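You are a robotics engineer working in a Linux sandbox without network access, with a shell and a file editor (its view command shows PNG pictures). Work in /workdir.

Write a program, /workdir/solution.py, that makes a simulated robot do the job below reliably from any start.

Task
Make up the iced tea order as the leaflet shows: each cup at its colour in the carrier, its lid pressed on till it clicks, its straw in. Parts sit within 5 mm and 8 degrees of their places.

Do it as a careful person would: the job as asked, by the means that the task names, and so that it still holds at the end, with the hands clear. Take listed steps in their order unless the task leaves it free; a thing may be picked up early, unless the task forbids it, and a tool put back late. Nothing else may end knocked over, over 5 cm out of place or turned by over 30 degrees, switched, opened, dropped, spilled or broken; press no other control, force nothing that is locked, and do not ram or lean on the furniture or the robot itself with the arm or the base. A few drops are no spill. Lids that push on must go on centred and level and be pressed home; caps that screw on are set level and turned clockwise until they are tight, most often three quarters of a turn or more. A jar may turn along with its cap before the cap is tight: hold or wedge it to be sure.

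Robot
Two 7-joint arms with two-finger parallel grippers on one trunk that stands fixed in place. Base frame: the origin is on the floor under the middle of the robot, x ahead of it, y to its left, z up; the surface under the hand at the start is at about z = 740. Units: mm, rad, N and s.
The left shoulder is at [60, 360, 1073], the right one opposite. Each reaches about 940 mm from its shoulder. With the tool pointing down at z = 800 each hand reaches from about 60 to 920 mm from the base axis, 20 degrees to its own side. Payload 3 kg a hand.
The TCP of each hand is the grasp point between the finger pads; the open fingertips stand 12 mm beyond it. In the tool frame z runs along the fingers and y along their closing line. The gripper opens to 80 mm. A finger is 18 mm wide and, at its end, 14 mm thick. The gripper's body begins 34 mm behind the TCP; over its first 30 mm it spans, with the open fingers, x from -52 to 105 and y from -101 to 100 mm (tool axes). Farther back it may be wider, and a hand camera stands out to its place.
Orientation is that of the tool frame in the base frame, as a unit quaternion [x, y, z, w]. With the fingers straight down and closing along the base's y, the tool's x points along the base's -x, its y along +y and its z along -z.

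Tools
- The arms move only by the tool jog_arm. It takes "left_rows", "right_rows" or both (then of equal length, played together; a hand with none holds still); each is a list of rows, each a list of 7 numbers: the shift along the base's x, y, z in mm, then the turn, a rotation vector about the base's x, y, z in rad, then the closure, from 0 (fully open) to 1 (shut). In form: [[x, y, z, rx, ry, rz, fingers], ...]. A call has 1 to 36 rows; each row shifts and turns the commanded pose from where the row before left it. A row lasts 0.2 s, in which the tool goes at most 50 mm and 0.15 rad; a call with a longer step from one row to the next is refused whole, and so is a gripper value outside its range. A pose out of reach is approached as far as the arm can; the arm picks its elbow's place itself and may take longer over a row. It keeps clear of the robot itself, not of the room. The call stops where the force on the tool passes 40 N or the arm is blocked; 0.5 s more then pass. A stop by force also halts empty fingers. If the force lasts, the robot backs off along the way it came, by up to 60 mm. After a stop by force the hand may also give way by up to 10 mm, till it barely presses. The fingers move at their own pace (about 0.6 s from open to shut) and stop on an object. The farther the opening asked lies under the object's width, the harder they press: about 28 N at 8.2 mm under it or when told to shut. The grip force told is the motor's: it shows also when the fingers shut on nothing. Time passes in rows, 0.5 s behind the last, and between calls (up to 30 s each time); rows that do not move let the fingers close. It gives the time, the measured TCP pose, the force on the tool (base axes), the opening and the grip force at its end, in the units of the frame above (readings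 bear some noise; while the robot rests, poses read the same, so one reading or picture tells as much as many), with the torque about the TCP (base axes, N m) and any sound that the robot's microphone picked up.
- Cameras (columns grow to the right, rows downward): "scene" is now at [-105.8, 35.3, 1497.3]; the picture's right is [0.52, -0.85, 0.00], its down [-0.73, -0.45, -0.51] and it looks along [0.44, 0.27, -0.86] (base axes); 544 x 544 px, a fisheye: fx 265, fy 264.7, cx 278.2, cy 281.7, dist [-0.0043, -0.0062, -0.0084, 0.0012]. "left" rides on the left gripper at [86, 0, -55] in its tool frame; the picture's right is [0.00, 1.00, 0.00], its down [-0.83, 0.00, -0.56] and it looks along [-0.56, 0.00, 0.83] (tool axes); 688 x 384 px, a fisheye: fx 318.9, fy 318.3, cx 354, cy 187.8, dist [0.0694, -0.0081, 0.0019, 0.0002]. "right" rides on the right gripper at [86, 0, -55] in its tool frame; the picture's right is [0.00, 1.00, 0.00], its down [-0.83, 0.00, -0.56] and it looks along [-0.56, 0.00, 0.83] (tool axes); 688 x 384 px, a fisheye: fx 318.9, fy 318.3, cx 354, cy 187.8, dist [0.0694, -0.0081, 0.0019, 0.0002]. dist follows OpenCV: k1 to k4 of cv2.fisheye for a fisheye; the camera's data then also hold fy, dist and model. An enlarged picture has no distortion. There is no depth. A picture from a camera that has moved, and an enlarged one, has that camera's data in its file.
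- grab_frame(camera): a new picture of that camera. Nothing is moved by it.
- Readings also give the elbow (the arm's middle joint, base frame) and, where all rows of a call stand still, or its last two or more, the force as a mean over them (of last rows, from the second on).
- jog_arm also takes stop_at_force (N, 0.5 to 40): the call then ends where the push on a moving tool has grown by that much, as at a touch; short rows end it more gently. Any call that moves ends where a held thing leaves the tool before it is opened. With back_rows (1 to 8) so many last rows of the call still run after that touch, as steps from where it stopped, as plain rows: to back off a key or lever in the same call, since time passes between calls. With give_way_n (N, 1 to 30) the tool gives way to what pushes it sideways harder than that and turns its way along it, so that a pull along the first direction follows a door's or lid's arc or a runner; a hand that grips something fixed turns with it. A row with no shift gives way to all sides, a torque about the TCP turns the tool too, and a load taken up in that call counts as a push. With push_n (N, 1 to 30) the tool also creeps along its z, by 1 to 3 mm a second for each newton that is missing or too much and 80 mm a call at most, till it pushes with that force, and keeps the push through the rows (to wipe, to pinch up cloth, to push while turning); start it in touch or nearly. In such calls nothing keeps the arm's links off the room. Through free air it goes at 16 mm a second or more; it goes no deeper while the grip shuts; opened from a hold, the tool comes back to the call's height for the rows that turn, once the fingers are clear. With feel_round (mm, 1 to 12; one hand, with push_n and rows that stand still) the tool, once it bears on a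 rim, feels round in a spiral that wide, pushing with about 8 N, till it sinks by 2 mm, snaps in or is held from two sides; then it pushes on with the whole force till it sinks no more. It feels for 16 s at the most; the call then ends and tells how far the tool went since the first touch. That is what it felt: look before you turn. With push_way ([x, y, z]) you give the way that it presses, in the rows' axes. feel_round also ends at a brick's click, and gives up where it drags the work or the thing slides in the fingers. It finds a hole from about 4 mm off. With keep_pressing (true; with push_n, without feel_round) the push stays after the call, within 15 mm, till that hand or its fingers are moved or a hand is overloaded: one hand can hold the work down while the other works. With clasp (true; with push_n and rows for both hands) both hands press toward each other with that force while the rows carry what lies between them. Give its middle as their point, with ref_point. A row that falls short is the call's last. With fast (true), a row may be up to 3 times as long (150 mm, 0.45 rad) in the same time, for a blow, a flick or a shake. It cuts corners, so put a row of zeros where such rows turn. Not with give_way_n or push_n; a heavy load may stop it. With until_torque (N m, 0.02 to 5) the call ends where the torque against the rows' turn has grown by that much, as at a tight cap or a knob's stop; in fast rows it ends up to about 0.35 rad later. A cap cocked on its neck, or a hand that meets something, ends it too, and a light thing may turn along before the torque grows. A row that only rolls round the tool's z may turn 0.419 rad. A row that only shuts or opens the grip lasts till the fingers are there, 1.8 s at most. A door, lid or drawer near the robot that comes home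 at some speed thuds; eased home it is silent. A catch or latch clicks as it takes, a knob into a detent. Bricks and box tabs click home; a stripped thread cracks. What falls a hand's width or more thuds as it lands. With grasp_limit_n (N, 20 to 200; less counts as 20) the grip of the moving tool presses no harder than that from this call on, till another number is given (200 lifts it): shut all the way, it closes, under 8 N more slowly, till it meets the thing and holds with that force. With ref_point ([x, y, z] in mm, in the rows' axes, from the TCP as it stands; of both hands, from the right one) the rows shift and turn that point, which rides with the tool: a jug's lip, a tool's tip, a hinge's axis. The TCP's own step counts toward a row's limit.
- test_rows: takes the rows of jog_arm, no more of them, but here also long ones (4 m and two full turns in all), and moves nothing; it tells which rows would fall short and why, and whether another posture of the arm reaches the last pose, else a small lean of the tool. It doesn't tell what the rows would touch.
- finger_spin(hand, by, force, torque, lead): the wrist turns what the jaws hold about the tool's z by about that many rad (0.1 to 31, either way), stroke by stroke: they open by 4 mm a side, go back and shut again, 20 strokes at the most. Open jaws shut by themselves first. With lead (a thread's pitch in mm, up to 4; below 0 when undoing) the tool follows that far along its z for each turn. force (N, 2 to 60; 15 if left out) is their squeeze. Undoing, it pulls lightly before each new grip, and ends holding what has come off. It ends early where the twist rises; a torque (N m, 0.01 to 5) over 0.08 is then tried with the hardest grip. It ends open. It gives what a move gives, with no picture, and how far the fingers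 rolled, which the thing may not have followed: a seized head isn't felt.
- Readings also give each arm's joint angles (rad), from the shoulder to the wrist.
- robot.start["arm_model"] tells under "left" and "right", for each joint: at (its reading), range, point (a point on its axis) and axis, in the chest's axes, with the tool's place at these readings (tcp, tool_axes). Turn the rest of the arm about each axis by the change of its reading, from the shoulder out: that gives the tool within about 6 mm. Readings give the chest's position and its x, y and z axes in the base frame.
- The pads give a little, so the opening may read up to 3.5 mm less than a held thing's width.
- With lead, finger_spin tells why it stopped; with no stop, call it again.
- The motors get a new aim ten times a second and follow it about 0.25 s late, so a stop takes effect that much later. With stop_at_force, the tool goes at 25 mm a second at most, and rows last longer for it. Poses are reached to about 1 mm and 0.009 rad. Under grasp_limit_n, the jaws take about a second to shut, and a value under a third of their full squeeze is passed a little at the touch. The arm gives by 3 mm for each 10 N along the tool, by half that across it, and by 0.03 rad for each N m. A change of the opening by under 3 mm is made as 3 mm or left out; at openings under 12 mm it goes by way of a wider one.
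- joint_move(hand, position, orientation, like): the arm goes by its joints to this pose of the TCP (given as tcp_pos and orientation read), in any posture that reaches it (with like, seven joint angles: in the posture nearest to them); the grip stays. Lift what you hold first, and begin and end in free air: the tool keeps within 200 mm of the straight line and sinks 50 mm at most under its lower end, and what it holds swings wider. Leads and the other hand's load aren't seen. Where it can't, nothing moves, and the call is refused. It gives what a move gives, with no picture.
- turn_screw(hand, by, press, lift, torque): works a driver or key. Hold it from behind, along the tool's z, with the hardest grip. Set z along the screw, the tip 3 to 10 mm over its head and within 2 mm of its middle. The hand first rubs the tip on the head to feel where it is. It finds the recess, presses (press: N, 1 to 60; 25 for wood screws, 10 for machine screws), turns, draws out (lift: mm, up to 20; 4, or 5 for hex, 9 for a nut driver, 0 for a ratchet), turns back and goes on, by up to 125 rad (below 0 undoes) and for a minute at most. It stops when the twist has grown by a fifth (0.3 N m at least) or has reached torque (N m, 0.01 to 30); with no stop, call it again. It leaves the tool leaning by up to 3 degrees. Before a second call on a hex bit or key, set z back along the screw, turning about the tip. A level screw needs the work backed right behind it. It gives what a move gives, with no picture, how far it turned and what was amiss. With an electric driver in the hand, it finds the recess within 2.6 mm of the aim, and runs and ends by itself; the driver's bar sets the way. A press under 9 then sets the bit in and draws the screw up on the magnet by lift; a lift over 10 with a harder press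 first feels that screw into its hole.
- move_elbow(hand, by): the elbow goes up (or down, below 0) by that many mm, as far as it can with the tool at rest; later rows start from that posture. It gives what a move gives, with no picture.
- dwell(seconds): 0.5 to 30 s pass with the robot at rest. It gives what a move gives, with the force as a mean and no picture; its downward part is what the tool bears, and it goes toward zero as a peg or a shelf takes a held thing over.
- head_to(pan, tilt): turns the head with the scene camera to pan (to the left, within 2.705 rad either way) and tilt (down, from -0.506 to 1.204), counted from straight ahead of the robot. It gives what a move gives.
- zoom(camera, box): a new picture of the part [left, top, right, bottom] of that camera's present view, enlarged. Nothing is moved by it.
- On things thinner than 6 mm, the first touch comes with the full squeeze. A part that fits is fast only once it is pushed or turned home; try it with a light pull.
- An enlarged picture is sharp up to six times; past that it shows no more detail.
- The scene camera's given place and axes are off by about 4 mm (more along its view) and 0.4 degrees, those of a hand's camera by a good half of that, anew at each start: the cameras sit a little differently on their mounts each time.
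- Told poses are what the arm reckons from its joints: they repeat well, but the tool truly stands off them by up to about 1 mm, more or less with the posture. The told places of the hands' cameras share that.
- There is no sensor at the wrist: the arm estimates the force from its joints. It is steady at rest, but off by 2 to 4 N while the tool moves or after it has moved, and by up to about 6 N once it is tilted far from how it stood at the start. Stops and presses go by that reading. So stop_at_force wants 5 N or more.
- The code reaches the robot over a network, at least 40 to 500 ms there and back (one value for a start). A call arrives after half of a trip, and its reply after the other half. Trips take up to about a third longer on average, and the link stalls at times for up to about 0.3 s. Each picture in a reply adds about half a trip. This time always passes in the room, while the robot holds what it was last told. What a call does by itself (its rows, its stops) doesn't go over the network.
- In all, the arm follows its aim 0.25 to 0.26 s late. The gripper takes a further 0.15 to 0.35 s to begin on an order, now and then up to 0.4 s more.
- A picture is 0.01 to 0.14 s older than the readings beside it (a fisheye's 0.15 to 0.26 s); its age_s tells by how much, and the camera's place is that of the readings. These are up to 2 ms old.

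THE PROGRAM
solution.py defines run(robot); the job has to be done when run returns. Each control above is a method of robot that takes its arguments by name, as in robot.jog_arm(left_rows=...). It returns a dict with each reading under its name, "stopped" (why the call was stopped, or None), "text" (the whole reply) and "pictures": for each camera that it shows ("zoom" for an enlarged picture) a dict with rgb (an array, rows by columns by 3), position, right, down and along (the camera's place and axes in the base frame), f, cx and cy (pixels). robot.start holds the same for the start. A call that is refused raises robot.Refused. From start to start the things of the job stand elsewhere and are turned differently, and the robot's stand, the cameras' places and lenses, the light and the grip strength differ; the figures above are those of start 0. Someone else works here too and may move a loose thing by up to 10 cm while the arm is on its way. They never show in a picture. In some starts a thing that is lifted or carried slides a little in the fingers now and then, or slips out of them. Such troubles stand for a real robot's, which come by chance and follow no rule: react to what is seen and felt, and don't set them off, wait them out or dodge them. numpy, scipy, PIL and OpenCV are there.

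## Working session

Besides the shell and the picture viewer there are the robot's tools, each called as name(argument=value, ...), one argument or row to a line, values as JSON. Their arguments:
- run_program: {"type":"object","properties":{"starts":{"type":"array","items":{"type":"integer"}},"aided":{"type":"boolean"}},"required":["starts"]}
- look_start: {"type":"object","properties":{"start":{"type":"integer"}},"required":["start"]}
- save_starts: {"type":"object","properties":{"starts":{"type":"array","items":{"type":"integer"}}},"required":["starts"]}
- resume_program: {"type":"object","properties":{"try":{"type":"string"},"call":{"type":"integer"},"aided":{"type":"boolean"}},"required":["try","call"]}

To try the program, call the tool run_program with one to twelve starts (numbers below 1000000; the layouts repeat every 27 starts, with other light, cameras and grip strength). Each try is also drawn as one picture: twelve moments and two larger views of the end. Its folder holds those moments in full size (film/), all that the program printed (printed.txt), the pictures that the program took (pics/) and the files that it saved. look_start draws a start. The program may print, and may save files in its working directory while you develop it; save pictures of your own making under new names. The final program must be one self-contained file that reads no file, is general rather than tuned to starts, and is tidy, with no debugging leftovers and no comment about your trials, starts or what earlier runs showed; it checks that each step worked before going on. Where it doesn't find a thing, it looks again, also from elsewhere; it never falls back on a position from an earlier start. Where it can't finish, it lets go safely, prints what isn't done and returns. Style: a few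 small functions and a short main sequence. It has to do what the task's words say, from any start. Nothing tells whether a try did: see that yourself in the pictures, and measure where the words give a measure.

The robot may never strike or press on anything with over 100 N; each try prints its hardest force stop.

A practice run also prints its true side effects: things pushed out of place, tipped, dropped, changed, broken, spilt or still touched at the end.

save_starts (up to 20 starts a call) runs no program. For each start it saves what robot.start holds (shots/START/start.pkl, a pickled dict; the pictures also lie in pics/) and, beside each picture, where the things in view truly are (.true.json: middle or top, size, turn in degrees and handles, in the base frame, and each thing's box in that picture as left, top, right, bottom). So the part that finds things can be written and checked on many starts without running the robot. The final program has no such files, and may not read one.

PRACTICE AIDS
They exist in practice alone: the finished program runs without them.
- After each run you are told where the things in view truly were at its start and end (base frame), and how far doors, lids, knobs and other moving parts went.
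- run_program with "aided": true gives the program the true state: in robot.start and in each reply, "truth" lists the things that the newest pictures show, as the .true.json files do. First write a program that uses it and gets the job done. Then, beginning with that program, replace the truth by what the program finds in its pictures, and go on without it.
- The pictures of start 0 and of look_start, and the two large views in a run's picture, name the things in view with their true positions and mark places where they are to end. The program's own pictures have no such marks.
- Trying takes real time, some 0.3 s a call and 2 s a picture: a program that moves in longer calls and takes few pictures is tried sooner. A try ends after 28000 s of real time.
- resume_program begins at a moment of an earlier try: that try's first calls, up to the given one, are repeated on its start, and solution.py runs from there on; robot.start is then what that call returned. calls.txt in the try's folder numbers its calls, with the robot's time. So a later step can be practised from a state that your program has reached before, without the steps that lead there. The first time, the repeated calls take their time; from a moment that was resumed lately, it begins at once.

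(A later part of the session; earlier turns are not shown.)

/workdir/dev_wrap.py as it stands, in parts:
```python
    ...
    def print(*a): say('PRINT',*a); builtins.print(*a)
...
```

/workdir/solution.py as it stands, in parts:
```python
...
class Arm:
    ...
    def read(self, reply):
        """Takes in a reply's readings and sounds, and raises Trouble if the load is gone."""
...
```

View /workdir/runs/031_start1005/film.png

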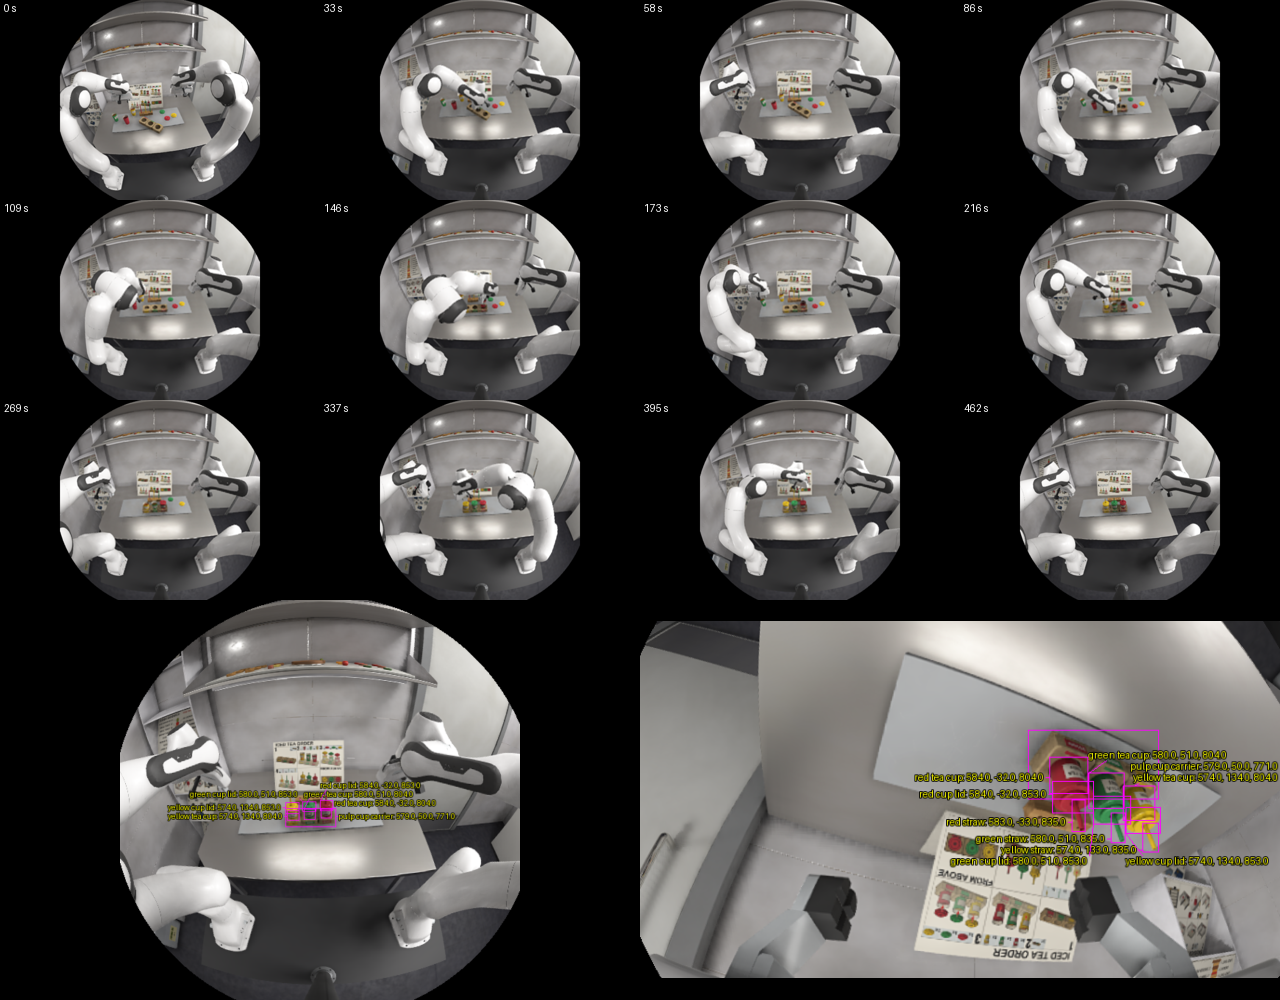

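run_program(
  starts=[1009,1010,1011,1012,1013,1014,1015,1016,1017],
  aided=false,
)

```text
start 1009: the program ran to its end; ended at 387 s after 262 calls; force stops 0; side effects: none; picture: runs/032_start1009/film.png
truly, at the start (base frame, mm): pulp cup carrier middle [689.0, 92.0, 771.0], turned -92.0 degrees; yellow tea cup middle [839.0, 252.0, 800.0], turned 73.0 degrees; yellow straw middle [819.0, 87.0, 832.0], turned -92.0 degrees; green tea cup middle [719.0, 307.0, 800.0], turned 134.0 degrees; green straw middle [817.0, 37.0, 832.0], turned -92.0 degrees; red tea cup middle [540.0, 293.0, 765.0], turned 68.0 degrees; red straw middle [821.0, 137.0, 832.0], turned -92.0 degrees; yellow cup lid middle [758.0, -198.0, 760.0], turned 74.0 degrees; green cup lid middle [777.0, -100.0, 760.0], turned 148.0 degrees; red cup lid middle [625.0, -95.0, 760.0], turned 83.0 degrees
truly, at the end (base frame, mm): pulp cup carrier middle [690.0, 93.0, 771.0], turned -92.0 degrees; yellow tea cup middle [694.0, 177.0, 804.0], turned -93.0 degrees; yellow straw middle [694.0, 177.0, 835.0], turned -80.0 degrees; green tea cup middle [691.0, 93.0, 804.0], turned -93.0 degrees; green straw middle [691.0, 93.0, 835.0], turned -65.0 degrees; red tea cup middle [687.0, 10.0, 804.0], turned -91.0 degrees; red straw middle [687.0, 11.0, 835.0], turned -94.0 degrees; yellow cup lid middle [694.0, 177.0, 853.0], turned 101.0 degrees; green cup lid middle [691.0, 93.0, 853.0], turned -163.0 degrees; red cup lid middle [687.0, 10.0, 853.0], turned 81.0 degrees
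The order is made up.

start 1010: the program ran to its end; ended at 482 s after 275 calls; force stops 0; side effects: none; picture: runs/032_start1010/film.png
truly, at the start (base frame, mm): pulp cup carrier middle [567.0, 187.0, 771.0], turned -143.0 degrees; yellow tea cup middle [786.0, 397.0, 800.0], turned 55.0 degrees; yellow straw middle [758.0, 213.0, 832.0], turned -89.0 degrees; green tea cup middle [726.0, 553.0, 800.0], turned 137.0 degrees; green straw middle [759.0, 163.0, 832.0], turned -89.0 degrees; red tea cup middle [660.0, 415.0, 800.0], turned 32.0 degrees; red straw middle [756.0, 263.0, 832.0], turned -89.0 degrees; yellow cup lid middle [707.0, -107.0, 760.0], turned -39.0 degrees; green cup lid middle [803.0, 75.0, 760.0], turned 105.0 degrees; red cup lid middle [646.0, 32.0, 760.0], turned -94.0 degrees; grey prep board middle [683.0, 211.0, 746.0], turned -89.0 degrees; wooden straw block middle [757.0, 213.0, 768.0], turned -89.0 degrees
truly, at the end (base frame, mm): pulp cup carrier middle [598.0, 229.0, 771.0], turned -88.0 degrees; yellow tea cup middle [595.0, 312.0, 804.0], turned -90.0 degrees; yellow straw middle [594.0, 313.0, 835.0], turned -73.0 degrees; green tea cup middle [598.0, 228.0, 804.0], turned -89.0 degrees; green straw middle [599.0, 228.0, 835.0], turned -71.0 degrees; red tea cup middle [600.0, 146.0, 804.0], turned -89.0 degrees; red straw middle [600.0, 146.0, 835.0], turned -87.0 degrees; yellow cup lid middle [595.0, 312.0, 853.0], turned -36.0 degrees; green cup lid middle [598.0, 228.0, 853.0], turned 75.0 degrees; red cup lid middle [600.0, 146.0, 853.0], turned -131.0 degrees
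The order is made up.

start 1011: the program ran to its end; ended at 519 s after 274 calls; force stops 0; side effects: none; picture: runs/032_start1011/film.png
truly, at the start (base frame, mm): pulp cup carrier middle [524.0, 63.0, 771.0], turned -43.0 degrees; yellow tea cup middle [710.0, 240.0, 800.0], turned -120.0 degrees; yellow straw middle [705.0, 56.0, 832.0], turned -89.0 degrees; green tea cup middle [650.0, 418.0, 800.0], turned -60.0 degrees; green straw middle [706.0, 6.0, 832.0], turned -89.0 degrees; red tea cup middle [554.0, 237.0, 800.0], turned 116.0 degrees; red straw middle [704.0, 106.0, 832.0], turned -89.0 degrees; yellow cup lid middle [684.0, -235.0, 760.0], turned 39.0 degrees; green cup lid middle [750.0, -102.0, 760.0], turned -155.0 degrees; red cup lid middle [557.0, -136.0, 760.0], turned 164.0 degrees; wooden straw block middle [705.0, 56.0, 768.0], turned -89.0 degrees; grey prep board middle [630.0, 55.0, 746.0], turned -89.0 degrees; iced tea leaflet middle [913.0, 105.0, 873.0], turned -90.0 degrees
truly, at the end (base frame, mm): pulp cup carrier middle [577.0, 55.0, 771.0], turned -88.0 degrees; yellow tea cup middle [575.0, 138.0, 804.0], turned -89.0 degrees; yellow straw middle [574.0, 138.0, 835.0], turned -88.0 degrees; green tea cup middle [577.0, 56.0, 804.0], turned -88.0 degrees; green straw middle [577.0, 55.0, 835.0], turned -88.0 degrees; red tea cup middle [579.0, -28.0, 804.0], turned -89.0 degrees; red straw middle [579.0, -28.0, 835.0], turned -103.0 degrees; yellow cup lid middle [575.0, 138.0, 853.0], turned 75.0 degrees; green cup lid middle [577.0, 56.0, 853.0], turned -96.0 degrees; red cup lid middle [579.0, -28.0, 853.0], turned 135.0 degrees
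yellow lid: it lies otherwise than it seemed
The order is made up.

start 1012: the program ran to its end; ended at 430 s after 281 calls; force stops 0; side effects: none; picture: runs/032_start1012/film.png
truly, at the start (base frame, mm): pulp cup carrier middle [587.0, 120.0, 771.0], turned -127.0 degrees; yellow tea cup middle [734.0, 302.0, 800.0], turned -57.0 degrees; yellow straw middle [765.0, 90.0, 832.0], turned -90.0 degrees; green tea cup middle [707.0, 467.0, 800.0], turned 67.0 degrees; green straw middle [765.0, 40.0, 832.0], turned -90.0 degrees; red tea cup middle [583.0, 306.0, 800.0], turned -87.0 degrees; red straw middle [765.0, 140.0, 832.0], turned -90.0 degrees; yellow cup lid middle [694.0, -242.0, 760.0], turned 28.0 degrees; green cup lid middle [804.0, -129.0, 760.0], turned 171.0 degrees; red cup lid middle [588.0, -112.0, 760.0], turned 82.0 degrees; grey prep board middle [690.0, 90.0, 746.0], turned -90.0 degrees; wooden straw block middle [765.0, 90.0, 768.0], turned -90.0 degrees
truly, at the end (base frame, mm): pulp cup carrier middle [648.0, 112.0, 771.0], turned -91.0 degrees; yellow tea cup middle [650.0, 197.0, 804.0], turned -91.0 degrees; yellow straw middle [650.0, 197.0, 835.0], turned -91.0 degrees; green tea cup middle [649.0, 113.0, 804.0], turned -90.0 degrees; green straw middle [649.0, 112.0, 835.0], turned -61.0 degrees; red tea cup middle [648.0, 28.0, 804.0], turned -90.0 degrees; red straw middle [649.0, 29.0, 835.0], turned -91.0 degrees; yellow cup lid middle [650.0, 197.0, 853.0], turned 86.0 degrees; green cup lid middle [649.0, 113.0, 853.0], turned -174.0 degrees; red cup lid middle [648.0, 28.0, 853.0], turned 85.0 degrees
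green lid: it slipped out of the fingers
The order is made up.

start 1013: the program ran to its end; ended at 495 s after 281 calls; force stops 0; side effects: none; picture: runs/032_start1013/film.png
truly, at the start (base frame, mm): pulp cup carrier middle [551.0, 45.0, 768.0], turned -88.0 degrees; yellow tea cup middle [813.0, 175.0, 800.0], turned 9.0 degrees; yellow straw middle [770.0, 54.0, 832.0], turned -87.0 degrees; green tea cup middle [681.0, 350.0, 800.0], turned -87.0 degrees; green straw middle [772.0, 4.0, 832.0], turned -87.0 degrees; red tea cup middle [652.0, 237.0, 800.0], turned 96.0 degrees; red straw middle [768.0, 104.0, 832.0], turned -87.0 degrees; yellow cup lid middle [728.0, -215.0, 760.0], turned 103.0 degrees; green cup lid middle [742.0, -111.0, 760.0], turned 21.0 degrees; red cup lid middle [607.0, -172.0, 760.0], turned 146.0 degrees; grey prep board middle [695.0, 50.0, 746.0], turned -87.0 degrees; wooden straw block middle [770.0, 54.0, 768.0], turned -87.0 degrees
truly, at the end (base frame, mm): pulp cup carrier middle [624.0, 27.0, 771.0], turned -88.0 degrees; yellow tea cup middle [621.0, 111.0, 804.0], turned -88.0 degrees; yellow straw middle [621.0, 111.0, 835.0], turned -85.0 degrees; green tea cup middle [625.0, 28.0, 804.0], turned -88.0 degrees; green straw middle [626.0, 28.0, 835.0], turned -85.0 degrees; red tea cup middle [628.0, -56.0, 804.0], turned -87.0 degrees; red straw middle [628.0, -55.0, 835.0], turned -100.0 degrees; yellow cup lid middle [621.0, 111.0, 853.0], turned 118.0 degrees; green cup lid middle [625.0, 28.0, 853.0], turned 31.0 degrees; red cup lid middle [628.0, -56.0, 853.0], turned 134.0 degrees
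carrier: it lies otherwise than it seemed
The order is made up.

start 1014: the program ran to its end; ended at 416 s after 265 calls; force stops 0; side effects: none; picture: runs/032_start1014/film.png
truly, at the start (base frame, mm): pulp cup carrier middle [575.0, 163.0, 771.0], turned 84.0 degrees; yellow tea cup middle [793.0, 276.0, 800.0], turned 19.0 degrees; yellow straw middle [768.0, 121.0, 832.0], turned -93.0 degrees; green tea cup middle [707.0, 469.0, 800.0], turned -18.0 degrees; green straw middle [765.0, 71.0, 832.0], turned -93.0 degrees; red tea cup middle [643.0, 347.0, 800.0], turned 168.0 degrees; red straw middle [771.0, 171.0, 832.0], turned -93.0 degrees; yellow cup lid middle [720.0, -214.0, 760.0], turned 149.0 degrees; green cup lid middle [778.0, -18.0, 760.0], turned 168.0 degrees; red cup lid middle [555.0, -53.0, 760.0], turned 83.0 degrees; grey prep board middle [693.0, 126.0, 746.0], turned -93.0 degrees; wooden straw block middle [768.0, 121.0, 768.0], turned -93.0 degrees
truly, at the end (base frame, mm): pulp cup carrier middle [640.0, 149.0, 771.0], turned -94.0 degrees; yellow tea cup middle [646.0, 233.0, 804.0], turned -95.0 degrees; yellow straw middle [647.0, 234.0, 835.0], turned -97.0 degrees; green tea cup middle [642.0, 150.0, 804.0], turned -93.0 degrees; green straw middle [641.0, 150.0, 835.0], turned -67.0 degrees; red tea cup middle [636.0, 67.0, 804.0], turned -94.0 degrees; red straw middle [636.0, 67.0, 835.0], turned -81.0 degrees; yellow cup lid middle [646.0, 233.0, 853.0], turned 144.0 degrees; green cup lid middle [642.0, 150.0, 853.0], turned 165.0 degrees; red cup lid middle [636.0, 67.0, 853.0], turned 90.0 degrees
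The order is made up.

start 1015: the program ran to its end; ended at 489 s after 261 calls; force stops 0; side effects: none; picture: runs/032_start1015/film.png
truly, at the start (base frame, mm): pulp cup carrier middle [565.0, 50.0, 771.0], turned -80.0 degrees; yellow tea cup middle [755.0, 281.0, 800.0], turned 153.0 degrees; yellow straw middle [730.0, 61.0, 832.0], turned -90.0 degrees; green tea cup middle [704.0, 437.0, 800.0], turned 131.0 degrees; green straw middle [730.0, 11.0, 832.0], turned -90.0 degrees; red tea cup middle [618.0, 251.0, 800.0], turned 46.0 degrees; red straw middle [730.0, 111.0, 832.0], turned -90.0 degrees; yellow cup lid middle [685.0, -272.0, 760.0], turned 103.0 degrees; green cup lid middle [725.0, -79.0, 760.0], turned 57.0 degrees; red cup lid middle [583.0, -135.0, 760.0], turned -160.0 degrees; grey prep board middle [655.0, 61.0, 746.0], turned -90.0 degrees; wooden straw block middle [730.0, 61.0, 768.0], turned -90.0 degrees
truly, at the end (base frame, mm): pulp cup carrier middle [596.0, 61.0, 771.0], turned -91.0 degrees; yellow tea cup middle [599.0, 146.0, 804.0], turned -92.0 degrees; yellow straw middle [598.0, 146.0, 835.0], turned -76.0 degrees; green tea cup middle [598.0, 61.0, 804.0], turned -92.0 degrees; green straw middle [597.0, 61.0, 835.0], turned -91.0 degrees; red tea cup middle [596.0, -22.0, 804.0], turned -92.0 degrees; red straw middle [596.0, -22.0, 835.0], turned -91.0 degrees; yellow cup lid middle [599.0, 146.0, 853.0], turned 138.0 degrees; green cup lid middle [598.0, 61.0, 853.0], turned 72.0 degrees; red cup lid middle [596.0, -22.0, 853.0], turned 167.0 degrees
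The order is made up.

start 1016: the program ran to its end; ended at 378 s after 244 calls; force stops 0; side effects: none; picture: runs/032_start1016/film.png
truly, at the start (base frame, mm): pulp cup carrier middle [630.0, 101.0, 771.0], turned -89.0 degrees; yellow tea cup middle [780.0, 230.0, 800.0], turned -116.0 degrees; yellow straw middle [760.0, 102.0, 832.0], turned -89.0 degrees; green tea cup middle [694.0, 442.0, 800.0], turned 42.0 degrees; green straw middle [761.0, 52.0, 832.0], turned -89.0 degrees; red tea cup middle [568.0, 313.0, 800.0], turned -18.0 degrees; red straw middle [760.0, 152.0, 832.0], turned -89.0 degrees; yellow cup lid middle [737.0, -145.0, 760.0], turned 12.0 degrees; green cup lid middle [755.0, -50.0, 760.0], turned 168.0 degrees; red cup lid middle [569.0, -97.0, 760.0], turned 31.0 degrees; grey prep board middle [685.0, 101.0, 746.0], turned -89.0 degrees; wooden straw block middle [760.0, 102.0, 768.0], turned -89.0 degrees; cucumber round middle [839.0, -250.0, 1466.0], turned -89.0 degrees; cucumber round middle [839.0, -160.0, 1466.0], turned -86.0 degrees; frankfurter piece middle [839.0, 245.0, 1470.0], turned -91.0 degrees; small toast square middle [839.0, 340.0, 1468.0], turned -93.0 degrees
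truly, at the end (base frame, mm): pulp cup carrier middle [632.0, 101.0, 771.0], turned -89.0 degrees; yellow tea cup middle [631.0, 185.0, 804.0], turned -89.0 degrees; yellow straw middle [630.0, 184.0, 835.0], turned -104.0 degrees; green tea cup middle [633.0, 101.0, 804.0], turned -89.0 degrees; green straw middle [632.0, 101.0, 835.0], turned -88.0 degrees; red tea cup middle [633.0, 18.0, 804.0], turned -89.0 degrees; red straw middle [633.0, 18.0, 835.0], turned -88.0 degrees; yellow cup lid middle [631.0, 185.0, 853.0], turned 34.0 degrees; green cup lid middle [633.0, 101.0, 853.0], turned -178.0 degrees; red cup lid middle [633.0, 18.0, 853.0], turned 44.0 degrees
The order is made up.

start 1017: the program ran to its end; ended at 627 s after 377 calls; force stops 0; side effects: none; picture: runs/032_start1017/film.png
truly, at the start (base frame, mm): pulp cup carrier middle [647.0, 133.0, 771.0], turned -104.0 degrees; yellow tea cup middle [828.0, 309.0, 800.0], turned 82.0 degrees; yellow straw middle [807.0, 128.0, 832.0], turned -91.0 degrees; green tea cup middle [770.0, 413.0, 800.0], turned -98.0 degrees; green straw middle [806.0, 78.0, 832.0], turned -91.0 degrees; red tea cup middle [606.0, 367.0, 800.0], turned 1.0 degrees; red straw middle [807.0, 178.0, 832.0], turned -91.0 degrees; yellow cup lid middle [762.0, -163.0, 760.0], turned -113.0 degrees; green cup lid middle [851.0, -31.0, 760.0], turned 86.0 degrees; red cup lid middle [627.0, -76.0, 760.0], turned -35.0 degrees; grey prep board middle [732.0, 129.0, 746.0], turned -91.0 degrees; wooden straw block middle [807.0, 128.0, 768.0], turned -91.0 degrees
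truly, at the end (base frame, mm): pulp cup carrier middle [672.0, 131.0, 771.0], turned -90.0 degrees; yellow tea cup middle [674.0, 215.0, 804.0], turned -90.0 degrees; yellow straw middle [674.0, 215.0, 835.0], turned -76.0 degrees; green tea cup middle [673.0, 130.0, 804.0], turned -90.0 degrees; green straw middle [673.0, 130.0, 835.0], turned -60.0 degrees; red tea cup middle [672.0, 47.0, 804.0], turned -90.0 degrees; red straw middle [671.0, 48.0, 835.0], turned -91.0 degrees; yellow cup lid middle [674.0, 215.0, 853.0], turned -113.0 degrees; green cup lid middle [673.0, 130.0, 853.0], turned 119.0 degrees; red cup lid middle [672.0, 47.0, 853.0], turned -28.0 degrees
green lid: it slipped out of the fingers
yellow lid: it slipped out of the fingers
yellow lid: it lies otherwise than it seemed
The order is made up.
```

```bash
cd /workdir && cmp solution.py old/solution_031.py && wc -l solution.py && grep -n -i -E "truth|open\(|pickle|debug|trial|imwrite|\.save\(" solution.py | head -20; python -c "import ast;ast.parse(open('/workdir/solution.py').read());print('ok')"
```

```text
1240 solution.py
ok
```

run_program(
  starts=[1018,1019,1020,1021,1022,1023,1024,1025,1026],
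)

```text
start 1018: the program ran to its end; ended at 623 s after 375 calls; force stops 0; side effects: none; picture: runs/033_start1018/film.png
truly, at the start (base frame, mm): pulp cup carrier middle [634.0, 167.0, 771.0], turned 88.0 degrees; yellow tea cup middle [760.0, 390.0, 800.0], turned -90.0 degrees; yellow straw middle [765.0, 190.0, 832.0], turned -90.0 degrees; green tea cup middle [718.0, 510.0, 800.0], turned 18.0 degrees; green straw middle [765.0, 140.0, 832.0], turned -90.0 degrees; red tea cup middle [602.0, 376.0, 800.0], turned 119.0 degrees; red straw middle [765.0, 240.0, 832.0], turned -90.0 degrees; yellow cup lid middle [712.0, -130.0, 760.0], turned 134.0 degrees; green cup lid middle [746.0, 42.0, 760.0], turned -150.0 degrees; red cup lid middle [598.0, -30.0, 760.0], turned 37.0 degrees; grey prep board middle [690.0, 190.0, 746.0], turned -90.0 degrees
truly, at the end (base frame, mm): pulp cup carrier middle [633.0, 172.0, 771.0], turned -90.0 degrees; yellow tea cup middle [634.0, 257.0, 804.0], turned -90.0 degrees; yellow straw middle [634.0, 257.0, 835.0], turned -90.0 degrees; green tea cup middle [634.0, 173.0, 804.0], turned -89.0 degrees; green straw middle [634.0, 172.0, 835.0], turned -91.0 degrees; red tea cup middle [633.0, 89.0, 804.0], turned -91.0 degrees; red straw middle [633.0, 90.0, 835.0], turned -91.0 degrees; yellow cup lid middle [634.0, 257.0, 853.0], turned 138.0 degrees; green cup lid middle [634.0, 173.0, 853.0], turned 172.0 degrees; red cup lid middle [633.0, 89.0, 853.0], turned 33.0 degrees
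red cup: it lies otherwise than it seemed
red cup: it slipped out of the fingers
red cup: it slipped out of the fingers
The order is made up.

start 1019: the program ran to its end; ended at 476 s after 299 calls; force stops 0; side effects: none; picture: runs/033_start1019/film.png
truly, at the start (base frame, mm): pulp cup carrier middle [685.0, 206.0, 771.0], turned -94.0 degrees; yellow tea cup middle [798.0, 328.0, 800.0], turned -125.0 degrees; yellow straw middle [815.0, 198.0, 832.0], turned -94.0 degrees; green tea cup middle [765.0, 428.0, 800.0], turned -8.0 degrees; green straw middle [812.0, 148.0, 832.0], turned -94.0 degrees; red tea cup middle [547.0, 418.0, 765.0], turned -98.0 degrees; red straw middle [818.0, 248.0, 832.0], turned -94.0 degrees; yellow cup lid middle [742.0, -160.0, 760.0], turned 135.0 degrees; green cup lid middle [851.0, 41.0, 760.0], turned 67.0 degrees; red cup lid middle [673.0, 25.0, 760.0], turned 176.0 degrees; grey prep board middle [740.0, 203.0, 746.0], turned -94.0 degrees; wooden straw block middle [815.0, 198.0, 768.0], turned -94.0 degrees
truly, at the end (base frame, mm): pulp cup carrier middle [686.0, 206.0, 771.0], turned -94.0 degrees; yellow tea cup middle [692.0, 290.0, 804.0], turned -94.0 degrees; yellow straw middle [692.0, 289.0, 835.0], turned -68.0 degrees; green tea cup middle [686.0, 205.0, 804.0], turned -93.0 degrees; green straw middle [687.0, 206.0, 835.0], turned -64.0 degrees; red tea cup middle [682.0, 123.0, 804.0], turned -92.0 degrees; red straw middle [682.0, 123.0, 835.0], turned -67.0 degrees; yellow cup lid middle [692.0, 290.0, 853.0], turned 174.0 degrees; green cup lid middle [686.0, 205.0, 853.0], turned 64.0 degrees; red cup lid middle [682.0, 123.0, 853.0], turned 140.0 degrees
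The order is made up.

start 1020: the program ran to its end; ended at 466 s after 293 calls; force stops 0; side effects: none; picture: runs/033_start1020/film.png
truly, at the start (base frame, mm): pulp cup carrier middle [517.0, 67.0, 771.0], turned 164.0 degrees; yellow tea cup middle [713.0, 211.0, 800.0], turned 67.0 degrees; yellow straw middle [725.0, 61.0, 832.0], turned -89.0 degrees; green tea cup middle [659.0, 337.0, 800.0], turned -95.0 degrees; green straw middle [726.0, 11.0, 832.0], turned -89.0 degrees; red tea cup middle [573.0, 275.0, 800.0], turned 159.0 degrees; red straw middle [724.0, 111.0, 832.0], turned -89.0 degrees; yellow cup lid middle [709.0, -262.0, 760.0], turned -95.0 degrees; green cup lid middle [758.0, -117.0, 760.0], turned 93.0 degrees; red cup lid middle [521.0, -190.0, 759.0], turned 107.0 degrees; grey prep board middle [650.0, 59.0, 746.0], turned -89.0 degrees; wooden straw block middle [725.0, 61.0, 768.0], turned -89.0 degrees
truly, at the end (base frame, mm): pulp cup carrier middle [592.0, 57.0, 771.0], turned -89.0 degrees; yellow tea cup middle [592.0, 141.0, 804.0], turned -89.0 degrees; yellow straw middle [593.0, 140.0, 835.0], turned -88.0 degrees; green tea cup middle [593.0, 58.0, 804.0], turned -89.0 degrees; green straw middle [593.0, 58.0, 835.0], turned -75.0 degrees; red tea cup middle [594.0, -27.0, 804.0], turned -90.0 degrees; red straw middle [594.0, -27.0, 835.0], turned -88.0 degrees; yellow cup lid middle [592.0, 141.0, 853.0], turned -53.0 degrees; green cup lid middle [593.0, 58.0, 853.0], turned 109.0 degrees; red cup lid middle [594.0, -27.0, 853.0], turned 108.0 degrees
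red lid: it lies otherwise than it seemed
The order is made up.

start 1021: the program ran to its end; ended at 432 s after 275 calls; force stops 0; side effects: none; picture: runs/033_start1021/film.png
truly, at the start (base frame, mm): pulp cup carrier middle [564.0, 227.0, 771.0], turned 8.0 degrees; yellow tea cup middle [763.0, 366.0, 800.0], turned -158.0 degrees; yellow straw middle [765.0, 192.0, 832.0], turned -91.0 degrees; green tea cup middle [715.0, 476.0, 800.0], turned 48.0 degrees; green straw middle [764.0, 142.0, 832.0], turned -91.0 degrees; red tea cup middle [663.0, 373.0, 800.0], turned -87.0 degrees; red straw middle [766.0, 242.0, 832.0], turned -91.0 degrees; yellow cup lid middle [725.0, -96.0, 760.0], turned -157.0 degrees; green cup lid middle [790.0, 11.0, 760.0], turned -36.0 degrees; red cup lid middle [591.0, -49.0, 760.0], turned 80.0 degrees; grey prep board middle [690.0, 194.0, 746.0], turned -91.0 degrees; wooden straw block middle [765.0, 192.0, 768.0], turned -91.0 degrees
truly, at the end (base frame, mm): pulp cup carrier middle [632.0, 175.0, 771.0], turned -92.0 degrees; yellow tea cup middle [635.0, 260.0, 804.0], turned -92.0 degrees; yellow straw middle [635.0, 261.0, 835.0], turned -93.0 degrees; green tea cup middle [632.0, 174.0, 804.0], turned -92.0 degrees; green straw middle [633.0, 174.0, 835.0], turned -78.0 degrees; red tea cup middle [629.0, 92.0, 804.0], turned -92.0 degrees; red straw middle [629.0, 93.0, 835.0], turned -93.0 degrees; yellow cup lid middle [635.0, 260.0, 853.0], turned -176.0 degrees; green cup lid middle [632.0, 174.0, 853.0], turned -96.0 degrees; red cup lid middle [629.0, 92.0, 853.0], turned 100.0 degrees
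green cup: the fingers met something
The order is made up.

start 1022: the program ran to its end; ended at 410 s after 271 calls; force stops 0; side effects: none; picture: runs/033_start1022/film.png
truly, at the start (base frame, mm): pulp cup carrier middle [576.0, 130.0, 771.0], turned 128.0 degrees; yellow tea cup middle [789.0, 288.0, 800.0], turned 20.0 degrees; yellow straw middle [765.0, 128.0, 832.0], turned -90.0 degrees; green tea cup middle [717.0, 396.0, 800.0], turned 59.0 degrees; green straw middle [765.0, 78.0, 832.0], turned -90.0 degrees; red tea cup middle [605.0, 351.0, 800.0], turned 135.0 degrees; red straw middle [765.0, 178.0, 832.0], turned -90.0 degrees; yellow cup lid middle [688.0, -222.0, 760.0], turned -70.0 degrees; green cup lid middle [777.0, -31.0, 760.0], turned 168.0 degrees; red cup lid middle [552.0, -100.0, 758.0], turned 51.0 degrees; grey prep board middle [690.0, 128.0, 746.0], turned -90.0 degrees; wooden straw block middle [765.0, 128.0, 768.0], turned -90.0 degrees; cucumber round middle [839.0, -110.0, 1466.0], turned -86.0 degrees; cucumber round middle [839.0, -200.0, 1466.0], turned -89.0 degrees
truly, at the end (base frame, mm): pulp cup carrier middle [637.0, 129.0, 771.0], turned -90.0 degrees; yellow tea cup middle [638.0, 212.0, 804.0], turned -90.0 degrees; yellow straw middle [638.0, 212.0, 835.0], turned -90.0 degrees; green tea cup middle [638.0, 129.0, 804.0], turned -90.0 degrees; green straw middle [638.0, 129.0, 835.0], turned -90.0 degrees; red tea cup middle [637.0, 46.0, 804.0], turned -89.0 degrees; red straw middle [637.0, 45.0, 835.0], turned -90.0 degrees; yellow cup lid middle [638.0, 212.0, 853.0], turned -73.0 degrees; green cup lid middle [638.0, 129.0, 853.0], turned 161.0 degrees; red cup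 lid middle [637.0, 46.0, 853.0], turned 56.0 degrees
The order is made up.

start 1023: the program ran to its end; ended at 412 s after 275 calls; force stops 0; side effects: none; picture: runs/033_start1023/film.png
truly, at the start (base frame, mm): pulp cup carrier middle [527.0, 10.0, 771.0], turned -18.0 degrees; yellow tea cup middle [707.0, 163.0, 800.0], turned -20.0 degrees; yellow straw middle [717.0, -5.0, 832.0], turned -92.0 degrees; green tea cup middle [694.0, 332.0, 800.0], turned 63.0 degrees; green straw middle [716.0, -55.0, 832.0], turned -92.0 degrees; red tea cup middle [602.0, 131.0, 800.0], turned -165.0 degrees; red straw middle [719.0, 45.0, 832.0], turned -92.0 degrees; yellow cup lid middle [664.0, -301.0, 760.0], turned 65.0 degrees; green cup lid middle [760.0, -140.0, 760.0], turned -102.0 degrees; red cup lid middle [577.0, -232.0, 760.0], turned -5.0 degrees; cucumber round middle [789.0, -260.0, 1466.0], turned -86.0 degrees; cucumber round middle [789.0, -350.0, 1466.0], turned -89.0 degrees; grey prep board middle [642.0, -3.0, 746.0], turned -92.0 degrees; wooden straw block middle [717.0, -5.0, 768.0], turned -92.0 degrees; cherry tomato middle [789.0, -165.0, 1473.0], turned -90.0 degrees
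truly, at the end (base frame, mm): pulp cup carrier middle [585.0, -43.0, 771.0], turned -92.0 degrees; yellow tea cup middle [588.0, 41.0, 804.0], turned -92.0 degrees; yellow straw middle [589.0, 41.0, 835.0], turned -79.0 degrees; green tea cup middle [586.0, -43.0, 804.0], turned -94.0 degrees; green straw middle [586.0, -43.0, 835.0], turned -108.0 degrees; red tea cup middle [583.0, -126.0, 804.0], turned -92.0 degrees; red straw middle [582.0, -125.0, 835.0], turned -109.0 degrees; yellow cup lid middle [588.0, 41.0, 853.0], turned 84.0 degrees; green cup lid middle [586.0, -43.0, 853.0], turned -72.0 degrees; red cup lid middle [583.0, -126.0, 853.0], turned -40.0 degrees
The order is made up.

start 1024: the program ran to its end; ended at 430 s after 276 calls; force stops 0; side effects: none; picture: runs/033_start1024/film.png
truly, at the start (base frame, mm): pulp cup carrier middle [529.0, 58.0, 771.0], turned 116.0 degrees; yellow tea cup middle [719.0, 162.0, 800.0], turned 109.0 degrees; yellow straw middle [706.0, 34.0, 832.0], turned -90.0 degrees; green tea cup middle [673.0, 276.0, 800.0], turned 2.0 degrees; green straw middle [706.0, -16.0, 832.0], turned -90.0 degrees; red tea cup middle [572.0, 235.0, 800.0], turned -90.0 degrees; red straw middle [707.0, 84.0, 832.0], turned -90.0 degrees; yellow cup lid middle [654.0, -309.0, 760.0], turned 166.0 degrees; green cup lid middle [744.0, -138.0, 760.0], turned 28.0 degrees; red cup lid middle [534.0, -174.0, 760.0], turned -97.0 degrees; wooden straw block middle [706.0, 34.0, 768.0], turned -90.0 degrees; grey prep board middle [631.0, 34.0, 746.0], turned -90.0 degrees; iced tea leaflet middle [905.0, 67.0, 873.0], turned -90.0 degrees; cucumber round middle [789.0, -210.0, 1466.0], turned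 -86.0 degrees; cucumber round middle [789.0, -300.0, 1466.0], turned -89.0 degrees
truly, at the end (base frame, mm): pulp cup carrier middle [573.0, 35.0, 771.0], turned -91.0 degrees; yellow tea cup middle [574.0, 120.0, 804.0], turned -91.0 degrees; yellow straw middle [574.0, 121.0, 835.0], turned -91.0 degrees; green tea cup middle [574.0, 36.0, 804.0], turned -91.0 degrees; green straw middle [573.0, 36.0, 835.0], turned -76.0 degrees; red tea cup middle [573.0, -48.0, 804.0], turned -89.0 degrees; red straw middle [572.0, -48.0, 835.0], turned -106.0 degrees; yellow cup lid middle [574.0, 120.0, 853.0], turned -149.0 degrees; green cup lid middle [574.0, 36.0, 853.0], turned 42.0 degrees; red cup lid middle [573.0, -48.0, 853.0], turned -99.0 degrees
The order is made up.

start 1025: the program ran to its end; ended at 439 s after 278 calls; force stops 0; side effects: none; picture: runs/033_start1025/film.png
truly, at the start (base frame, mm): pulp cup carrier middle [586.0, 43.0, 771.0], turned 23.0 degrees; yellow tea cup middle [803.0, 198.0, 800.0], turned -96.0 degrees; yellow straw middle [774.0, 52.0, 832.0], turned -92.0 degrees; green tea cup middle [741.0, 359.0, 800.0], turned -93.0 degrees; green straw middle [772.0, 2.0, 832.0], turned -92.0 degrees; red tea cup middle [666.0, 259.0, 800.0], turned 50.0 degrees; red straw middle [775.0, 102.0, 832.0], turned -92.0 degrees; yellow cup lid middle [688.0, -245.0, 760.0], turned -92.0 degrees; green cup lid middle [794.0, -149.0, 760.0], turned -120.0 degrees; red cup lid middle [671.0, -111.0, 760.0], turned 87.0 degrees; grey prep board middle [699.0, 55.0, 746.0], turned -92.0 degrees; wooden straw block middle [774.0, 52.0, 768.0], turned -92.0 degrees
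truly, at the end (base frame, mm): pulp cup carrier middle [612.0, 79.0, 771.0], turned -92.0 degrees; yellow tea cup middle [616.0, 164.0, 804.0], turned -94.0 degrees; yellow straw middle [615.0, 164.0, 835.0], turned -79.0 degrees; green tea cup middle [612.0, 80.0, 804.0], turned -92.0 degrees; green straw middle [612.0, 79.0, 835.0], turned -79.0 degrees; red tea cup middle [610.0, -4.0, 804.0], turned -91.0 degrees; red straw middle [610.0, -5.0, 835.0], turned -79.0 degrees; yellow cup lid middle [616.0, 164.0, 853.0], turned -43.0 degrees; green cup lid middle [612.0, 80.0, 853.0], turned -85.0 degrees; red cup lid middle [610.0, -4.0, 853.0], turned 139.0 degrees
yellow cup: it lies otherwise than it seemed
The order is made up.

start 1026: the program ran to its end; ended at 658 s after 355 calls; force stops 0; side effects: none; picture: runs/033_start1026/film.png
truly, at the start (base frame, mm): pulp cup carrier middle [599.0, 148.0, 770.0], turned -41.0 degrees; yellow tea cup middle [810.0, 340.0, 800.0], turned -90.0 degrees; yellow straw middle [815.0, 140.0, 832.0], turned -90.0 degrees; green tea cup middle [779.0, 591.0, 765.0], turned -23.0 degrees; green straw middle [815.0, 90.0, 832.0], turned -90.0 degrees; red tea cup middle [539.0, 365.0, 765.0], turned 92.0 degrees; red straw middle [815.0, 190.0, 832.0], turned -90.0 degrees; yellow cup lid middle [785.0, -166.0, 760.0], turned -96.0 degrees; green cup lid middle [857.0, -48.0, 760.0], turned 61.0 degrees; red cup lid middle [716.0, -36.0, 760.0], turned 87.0 degrees; grey prep board middle [740.0, 140.0, 746.0], turned -90.0 degrees
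truly, at the end (base frame, mm): pulp cup carrier middle [684.0, 181.0, 771.0], turned -90.0 degrees; yellow tea cup middle [685.0, 265.0, 804.0], turned -90.0 degrees; yellow straw middle [685.0, 265.0, 835.0], turned -90.0 degrees; green tea cup middle [684.0, 182.0, 804.0], turned -91.0 degrees; green straw middle [684.0, 183.0, 835.0], turned -135.0 degrees; red tea cup middle [684.0, 98.0, 804.0], turned -92.0 degrees; red straw middle [684.0, 98.0, 835.0], turned -60.0 degrees; yellow cup lid middle [685.0, 265.0, 853.0], turned -6.0 degrees; green cup lid middle [684.0, 182.0, 853.0], turned 71.0 degrees; red cup lid middle [684.0, 98.0, 853.0], turned 95.0 degrees
yellow cup: it slipped out of the fingers
green lid: it slipped out of the fingers
yellow straw: it lies otherwise than it seemed
The order is made up.
```

View /workdir/runs/033_start1026/film.png

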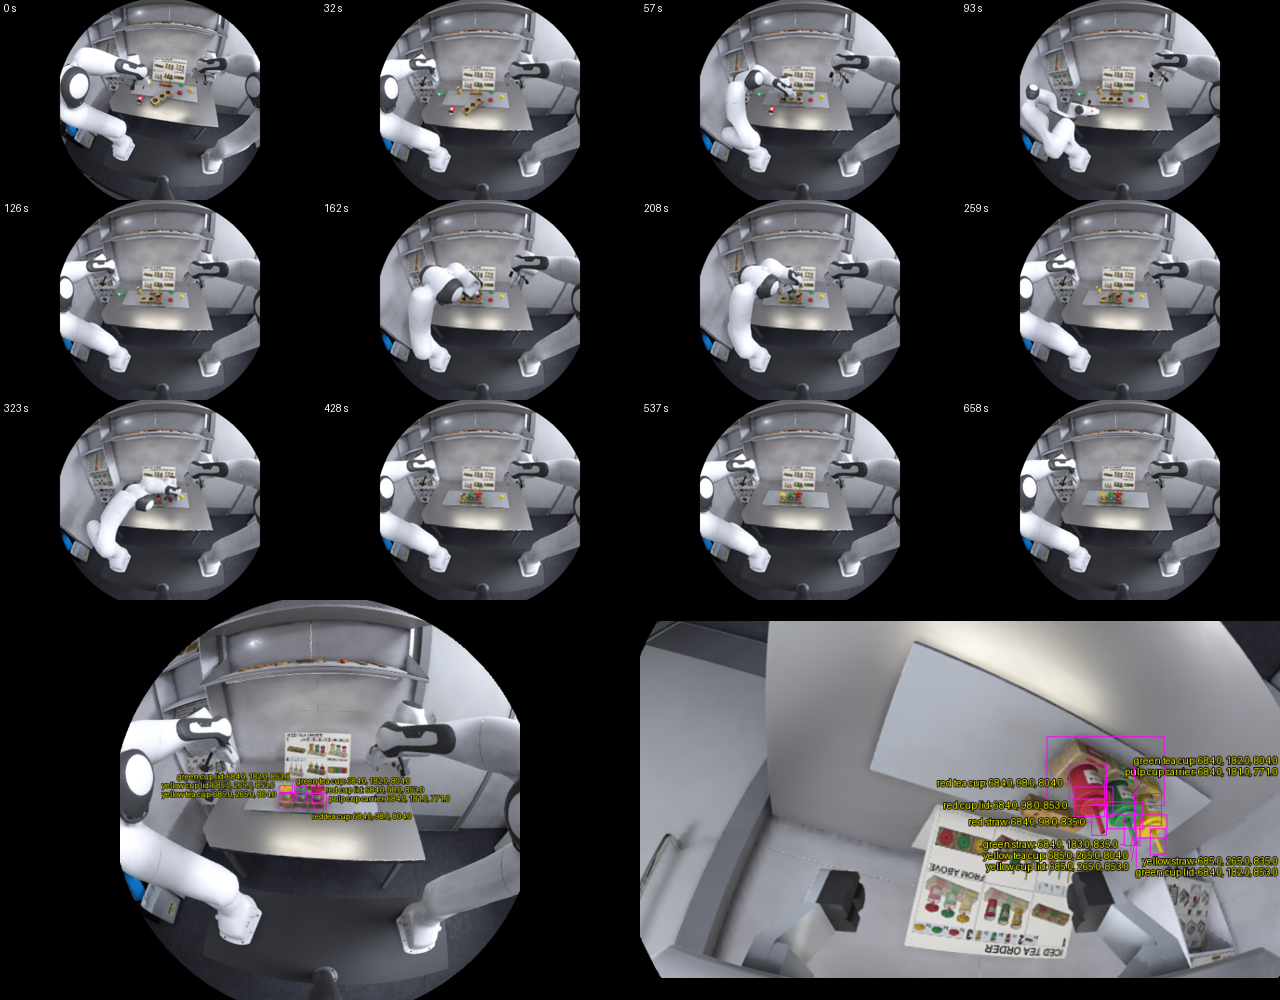

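View /workdir/runs/033_start1018/film.png

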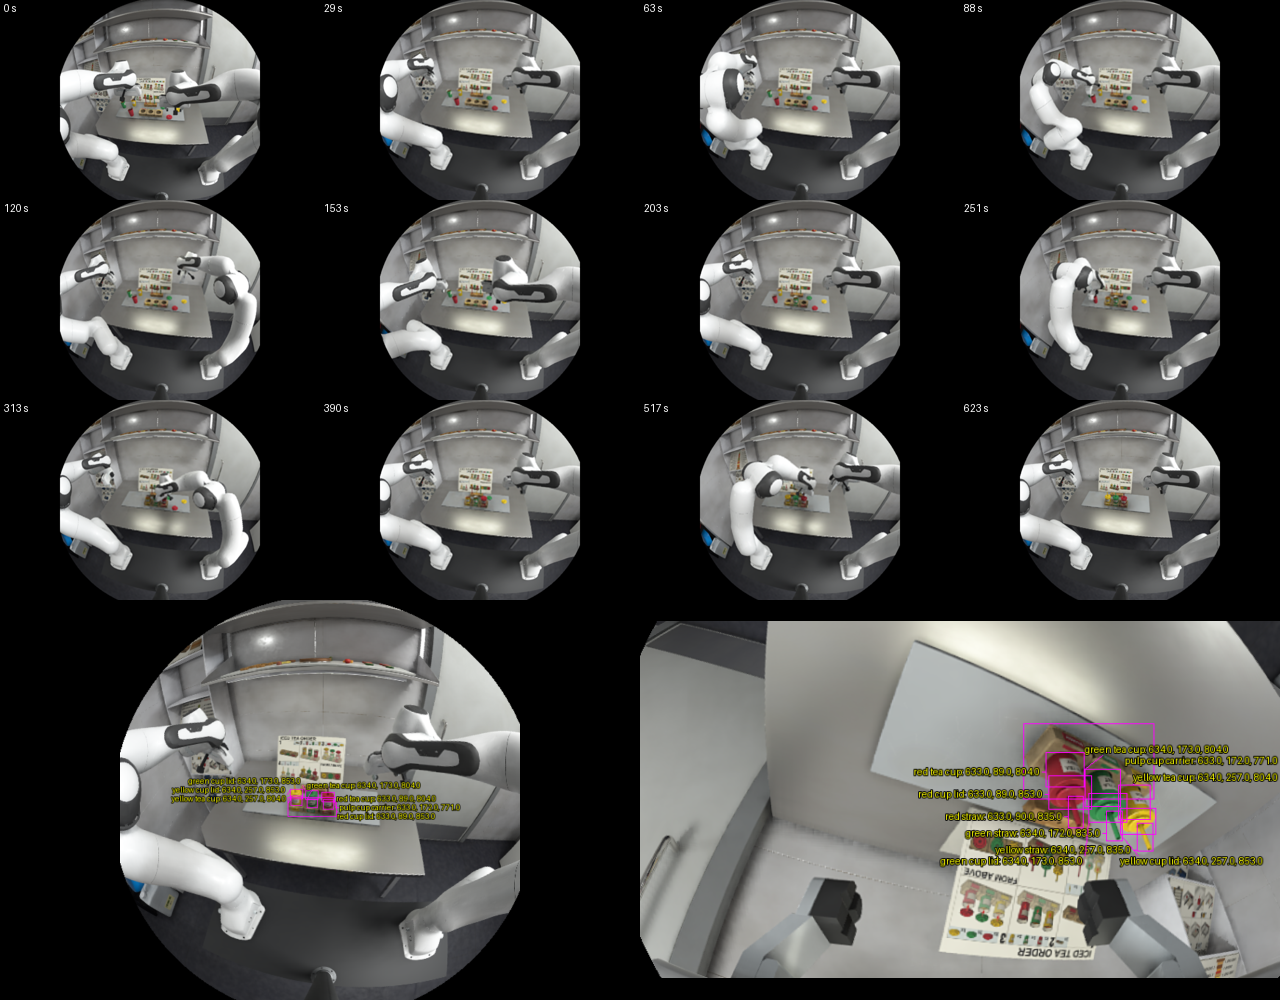

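```bash
cd /workdir && for d in runs/03[123]_start10*; do echo "$d: $(tr '\n' ';' < $d/printed.txt)"; done; echo; grep -c slipped runs/03[123]_start10*/printed.txt | grep -v ':0'; cmp solution.py old/solution_031.py && echo same
```

```text
runs/031_start1000: The order is made up.;
runs/031_start1001: yellow straw: it lies otherwise than it seemed;The order is made up.;
runs/031_start1002: green cup: the fingers did not close on it;The order is made up.;
runs/031_start1003: The order is made up.;
runs/031_start1004: yellow cup: it slipped out of the fingers;yellow cup: it slipped out of the fingers;The order is made up.;
runs/031_start1005: carrier: it slipped out of the fingers;red cup: it slipped out of the fingers;The order is made up.;
runs/031_start1006: yellow lid: it lies otherwise than it seemed;The order is made up.;
runs/031_start1007: The order is made up.;
runs/031_start1008: The order is made up.;
runs/032_start1009: The order is made up.;
runs/032_start1010: The order is made up.;
runs/032_start1011: yellow lid: it lies otherwise than it seemed;The order is made up.;
runs/032_start1012: green lid: it slipped out of the fingers;The order is made up.;
runs/032_start1013: carrier: it lies otherwise than it seemed;The order is made up.;
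runs/032_start1014: The order is made up.;
runs/032_start1015: The order is made up.;
runs/032_start1016: The order is made up.;
runs/032_start1017: green lid: it slipped out of the fingers;yellow lid: it slipped out of the fingers;yellow lid: it lies otherwise than it seemed;The order is made up.;
runs/033_start1018: red cup: it lies otherwise than it seemed;red cup: it slipped out of the fingers;red cup: it slipped out of the fingers;The order is made up.;
runs/033_start1019: The order is made up.;
runs/033_start1020: red lid: it lies otherwise than it seemed;The order is made up.;
runs/033_start1021: green cup: the fingers met something;The order is made up.;
runs/033_start1022: The order is made up.;
runs/033_start1023: The order is made up.;
runs/033_start1024: The order is made up.;
runs/033_start1025: yellow cup: it lies otherwise than it seemed;The order is made up.;
runs/033_start1026: yellow cup: it slipped out of the fingers;green lid: it slipped out of the fingers;yellow straw: it lies otherwise than it seemed;The order is made up.;

runs/031_start1004/printed.txt:2
runs/031_start1005/printed.txt:2
runs/032_start1012/printed.txt:1
runs/032_start1017/printed.txt:2
runs/033_start1018/printed.txt:2
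runs/033_start1026/printed.txt:2
same
```

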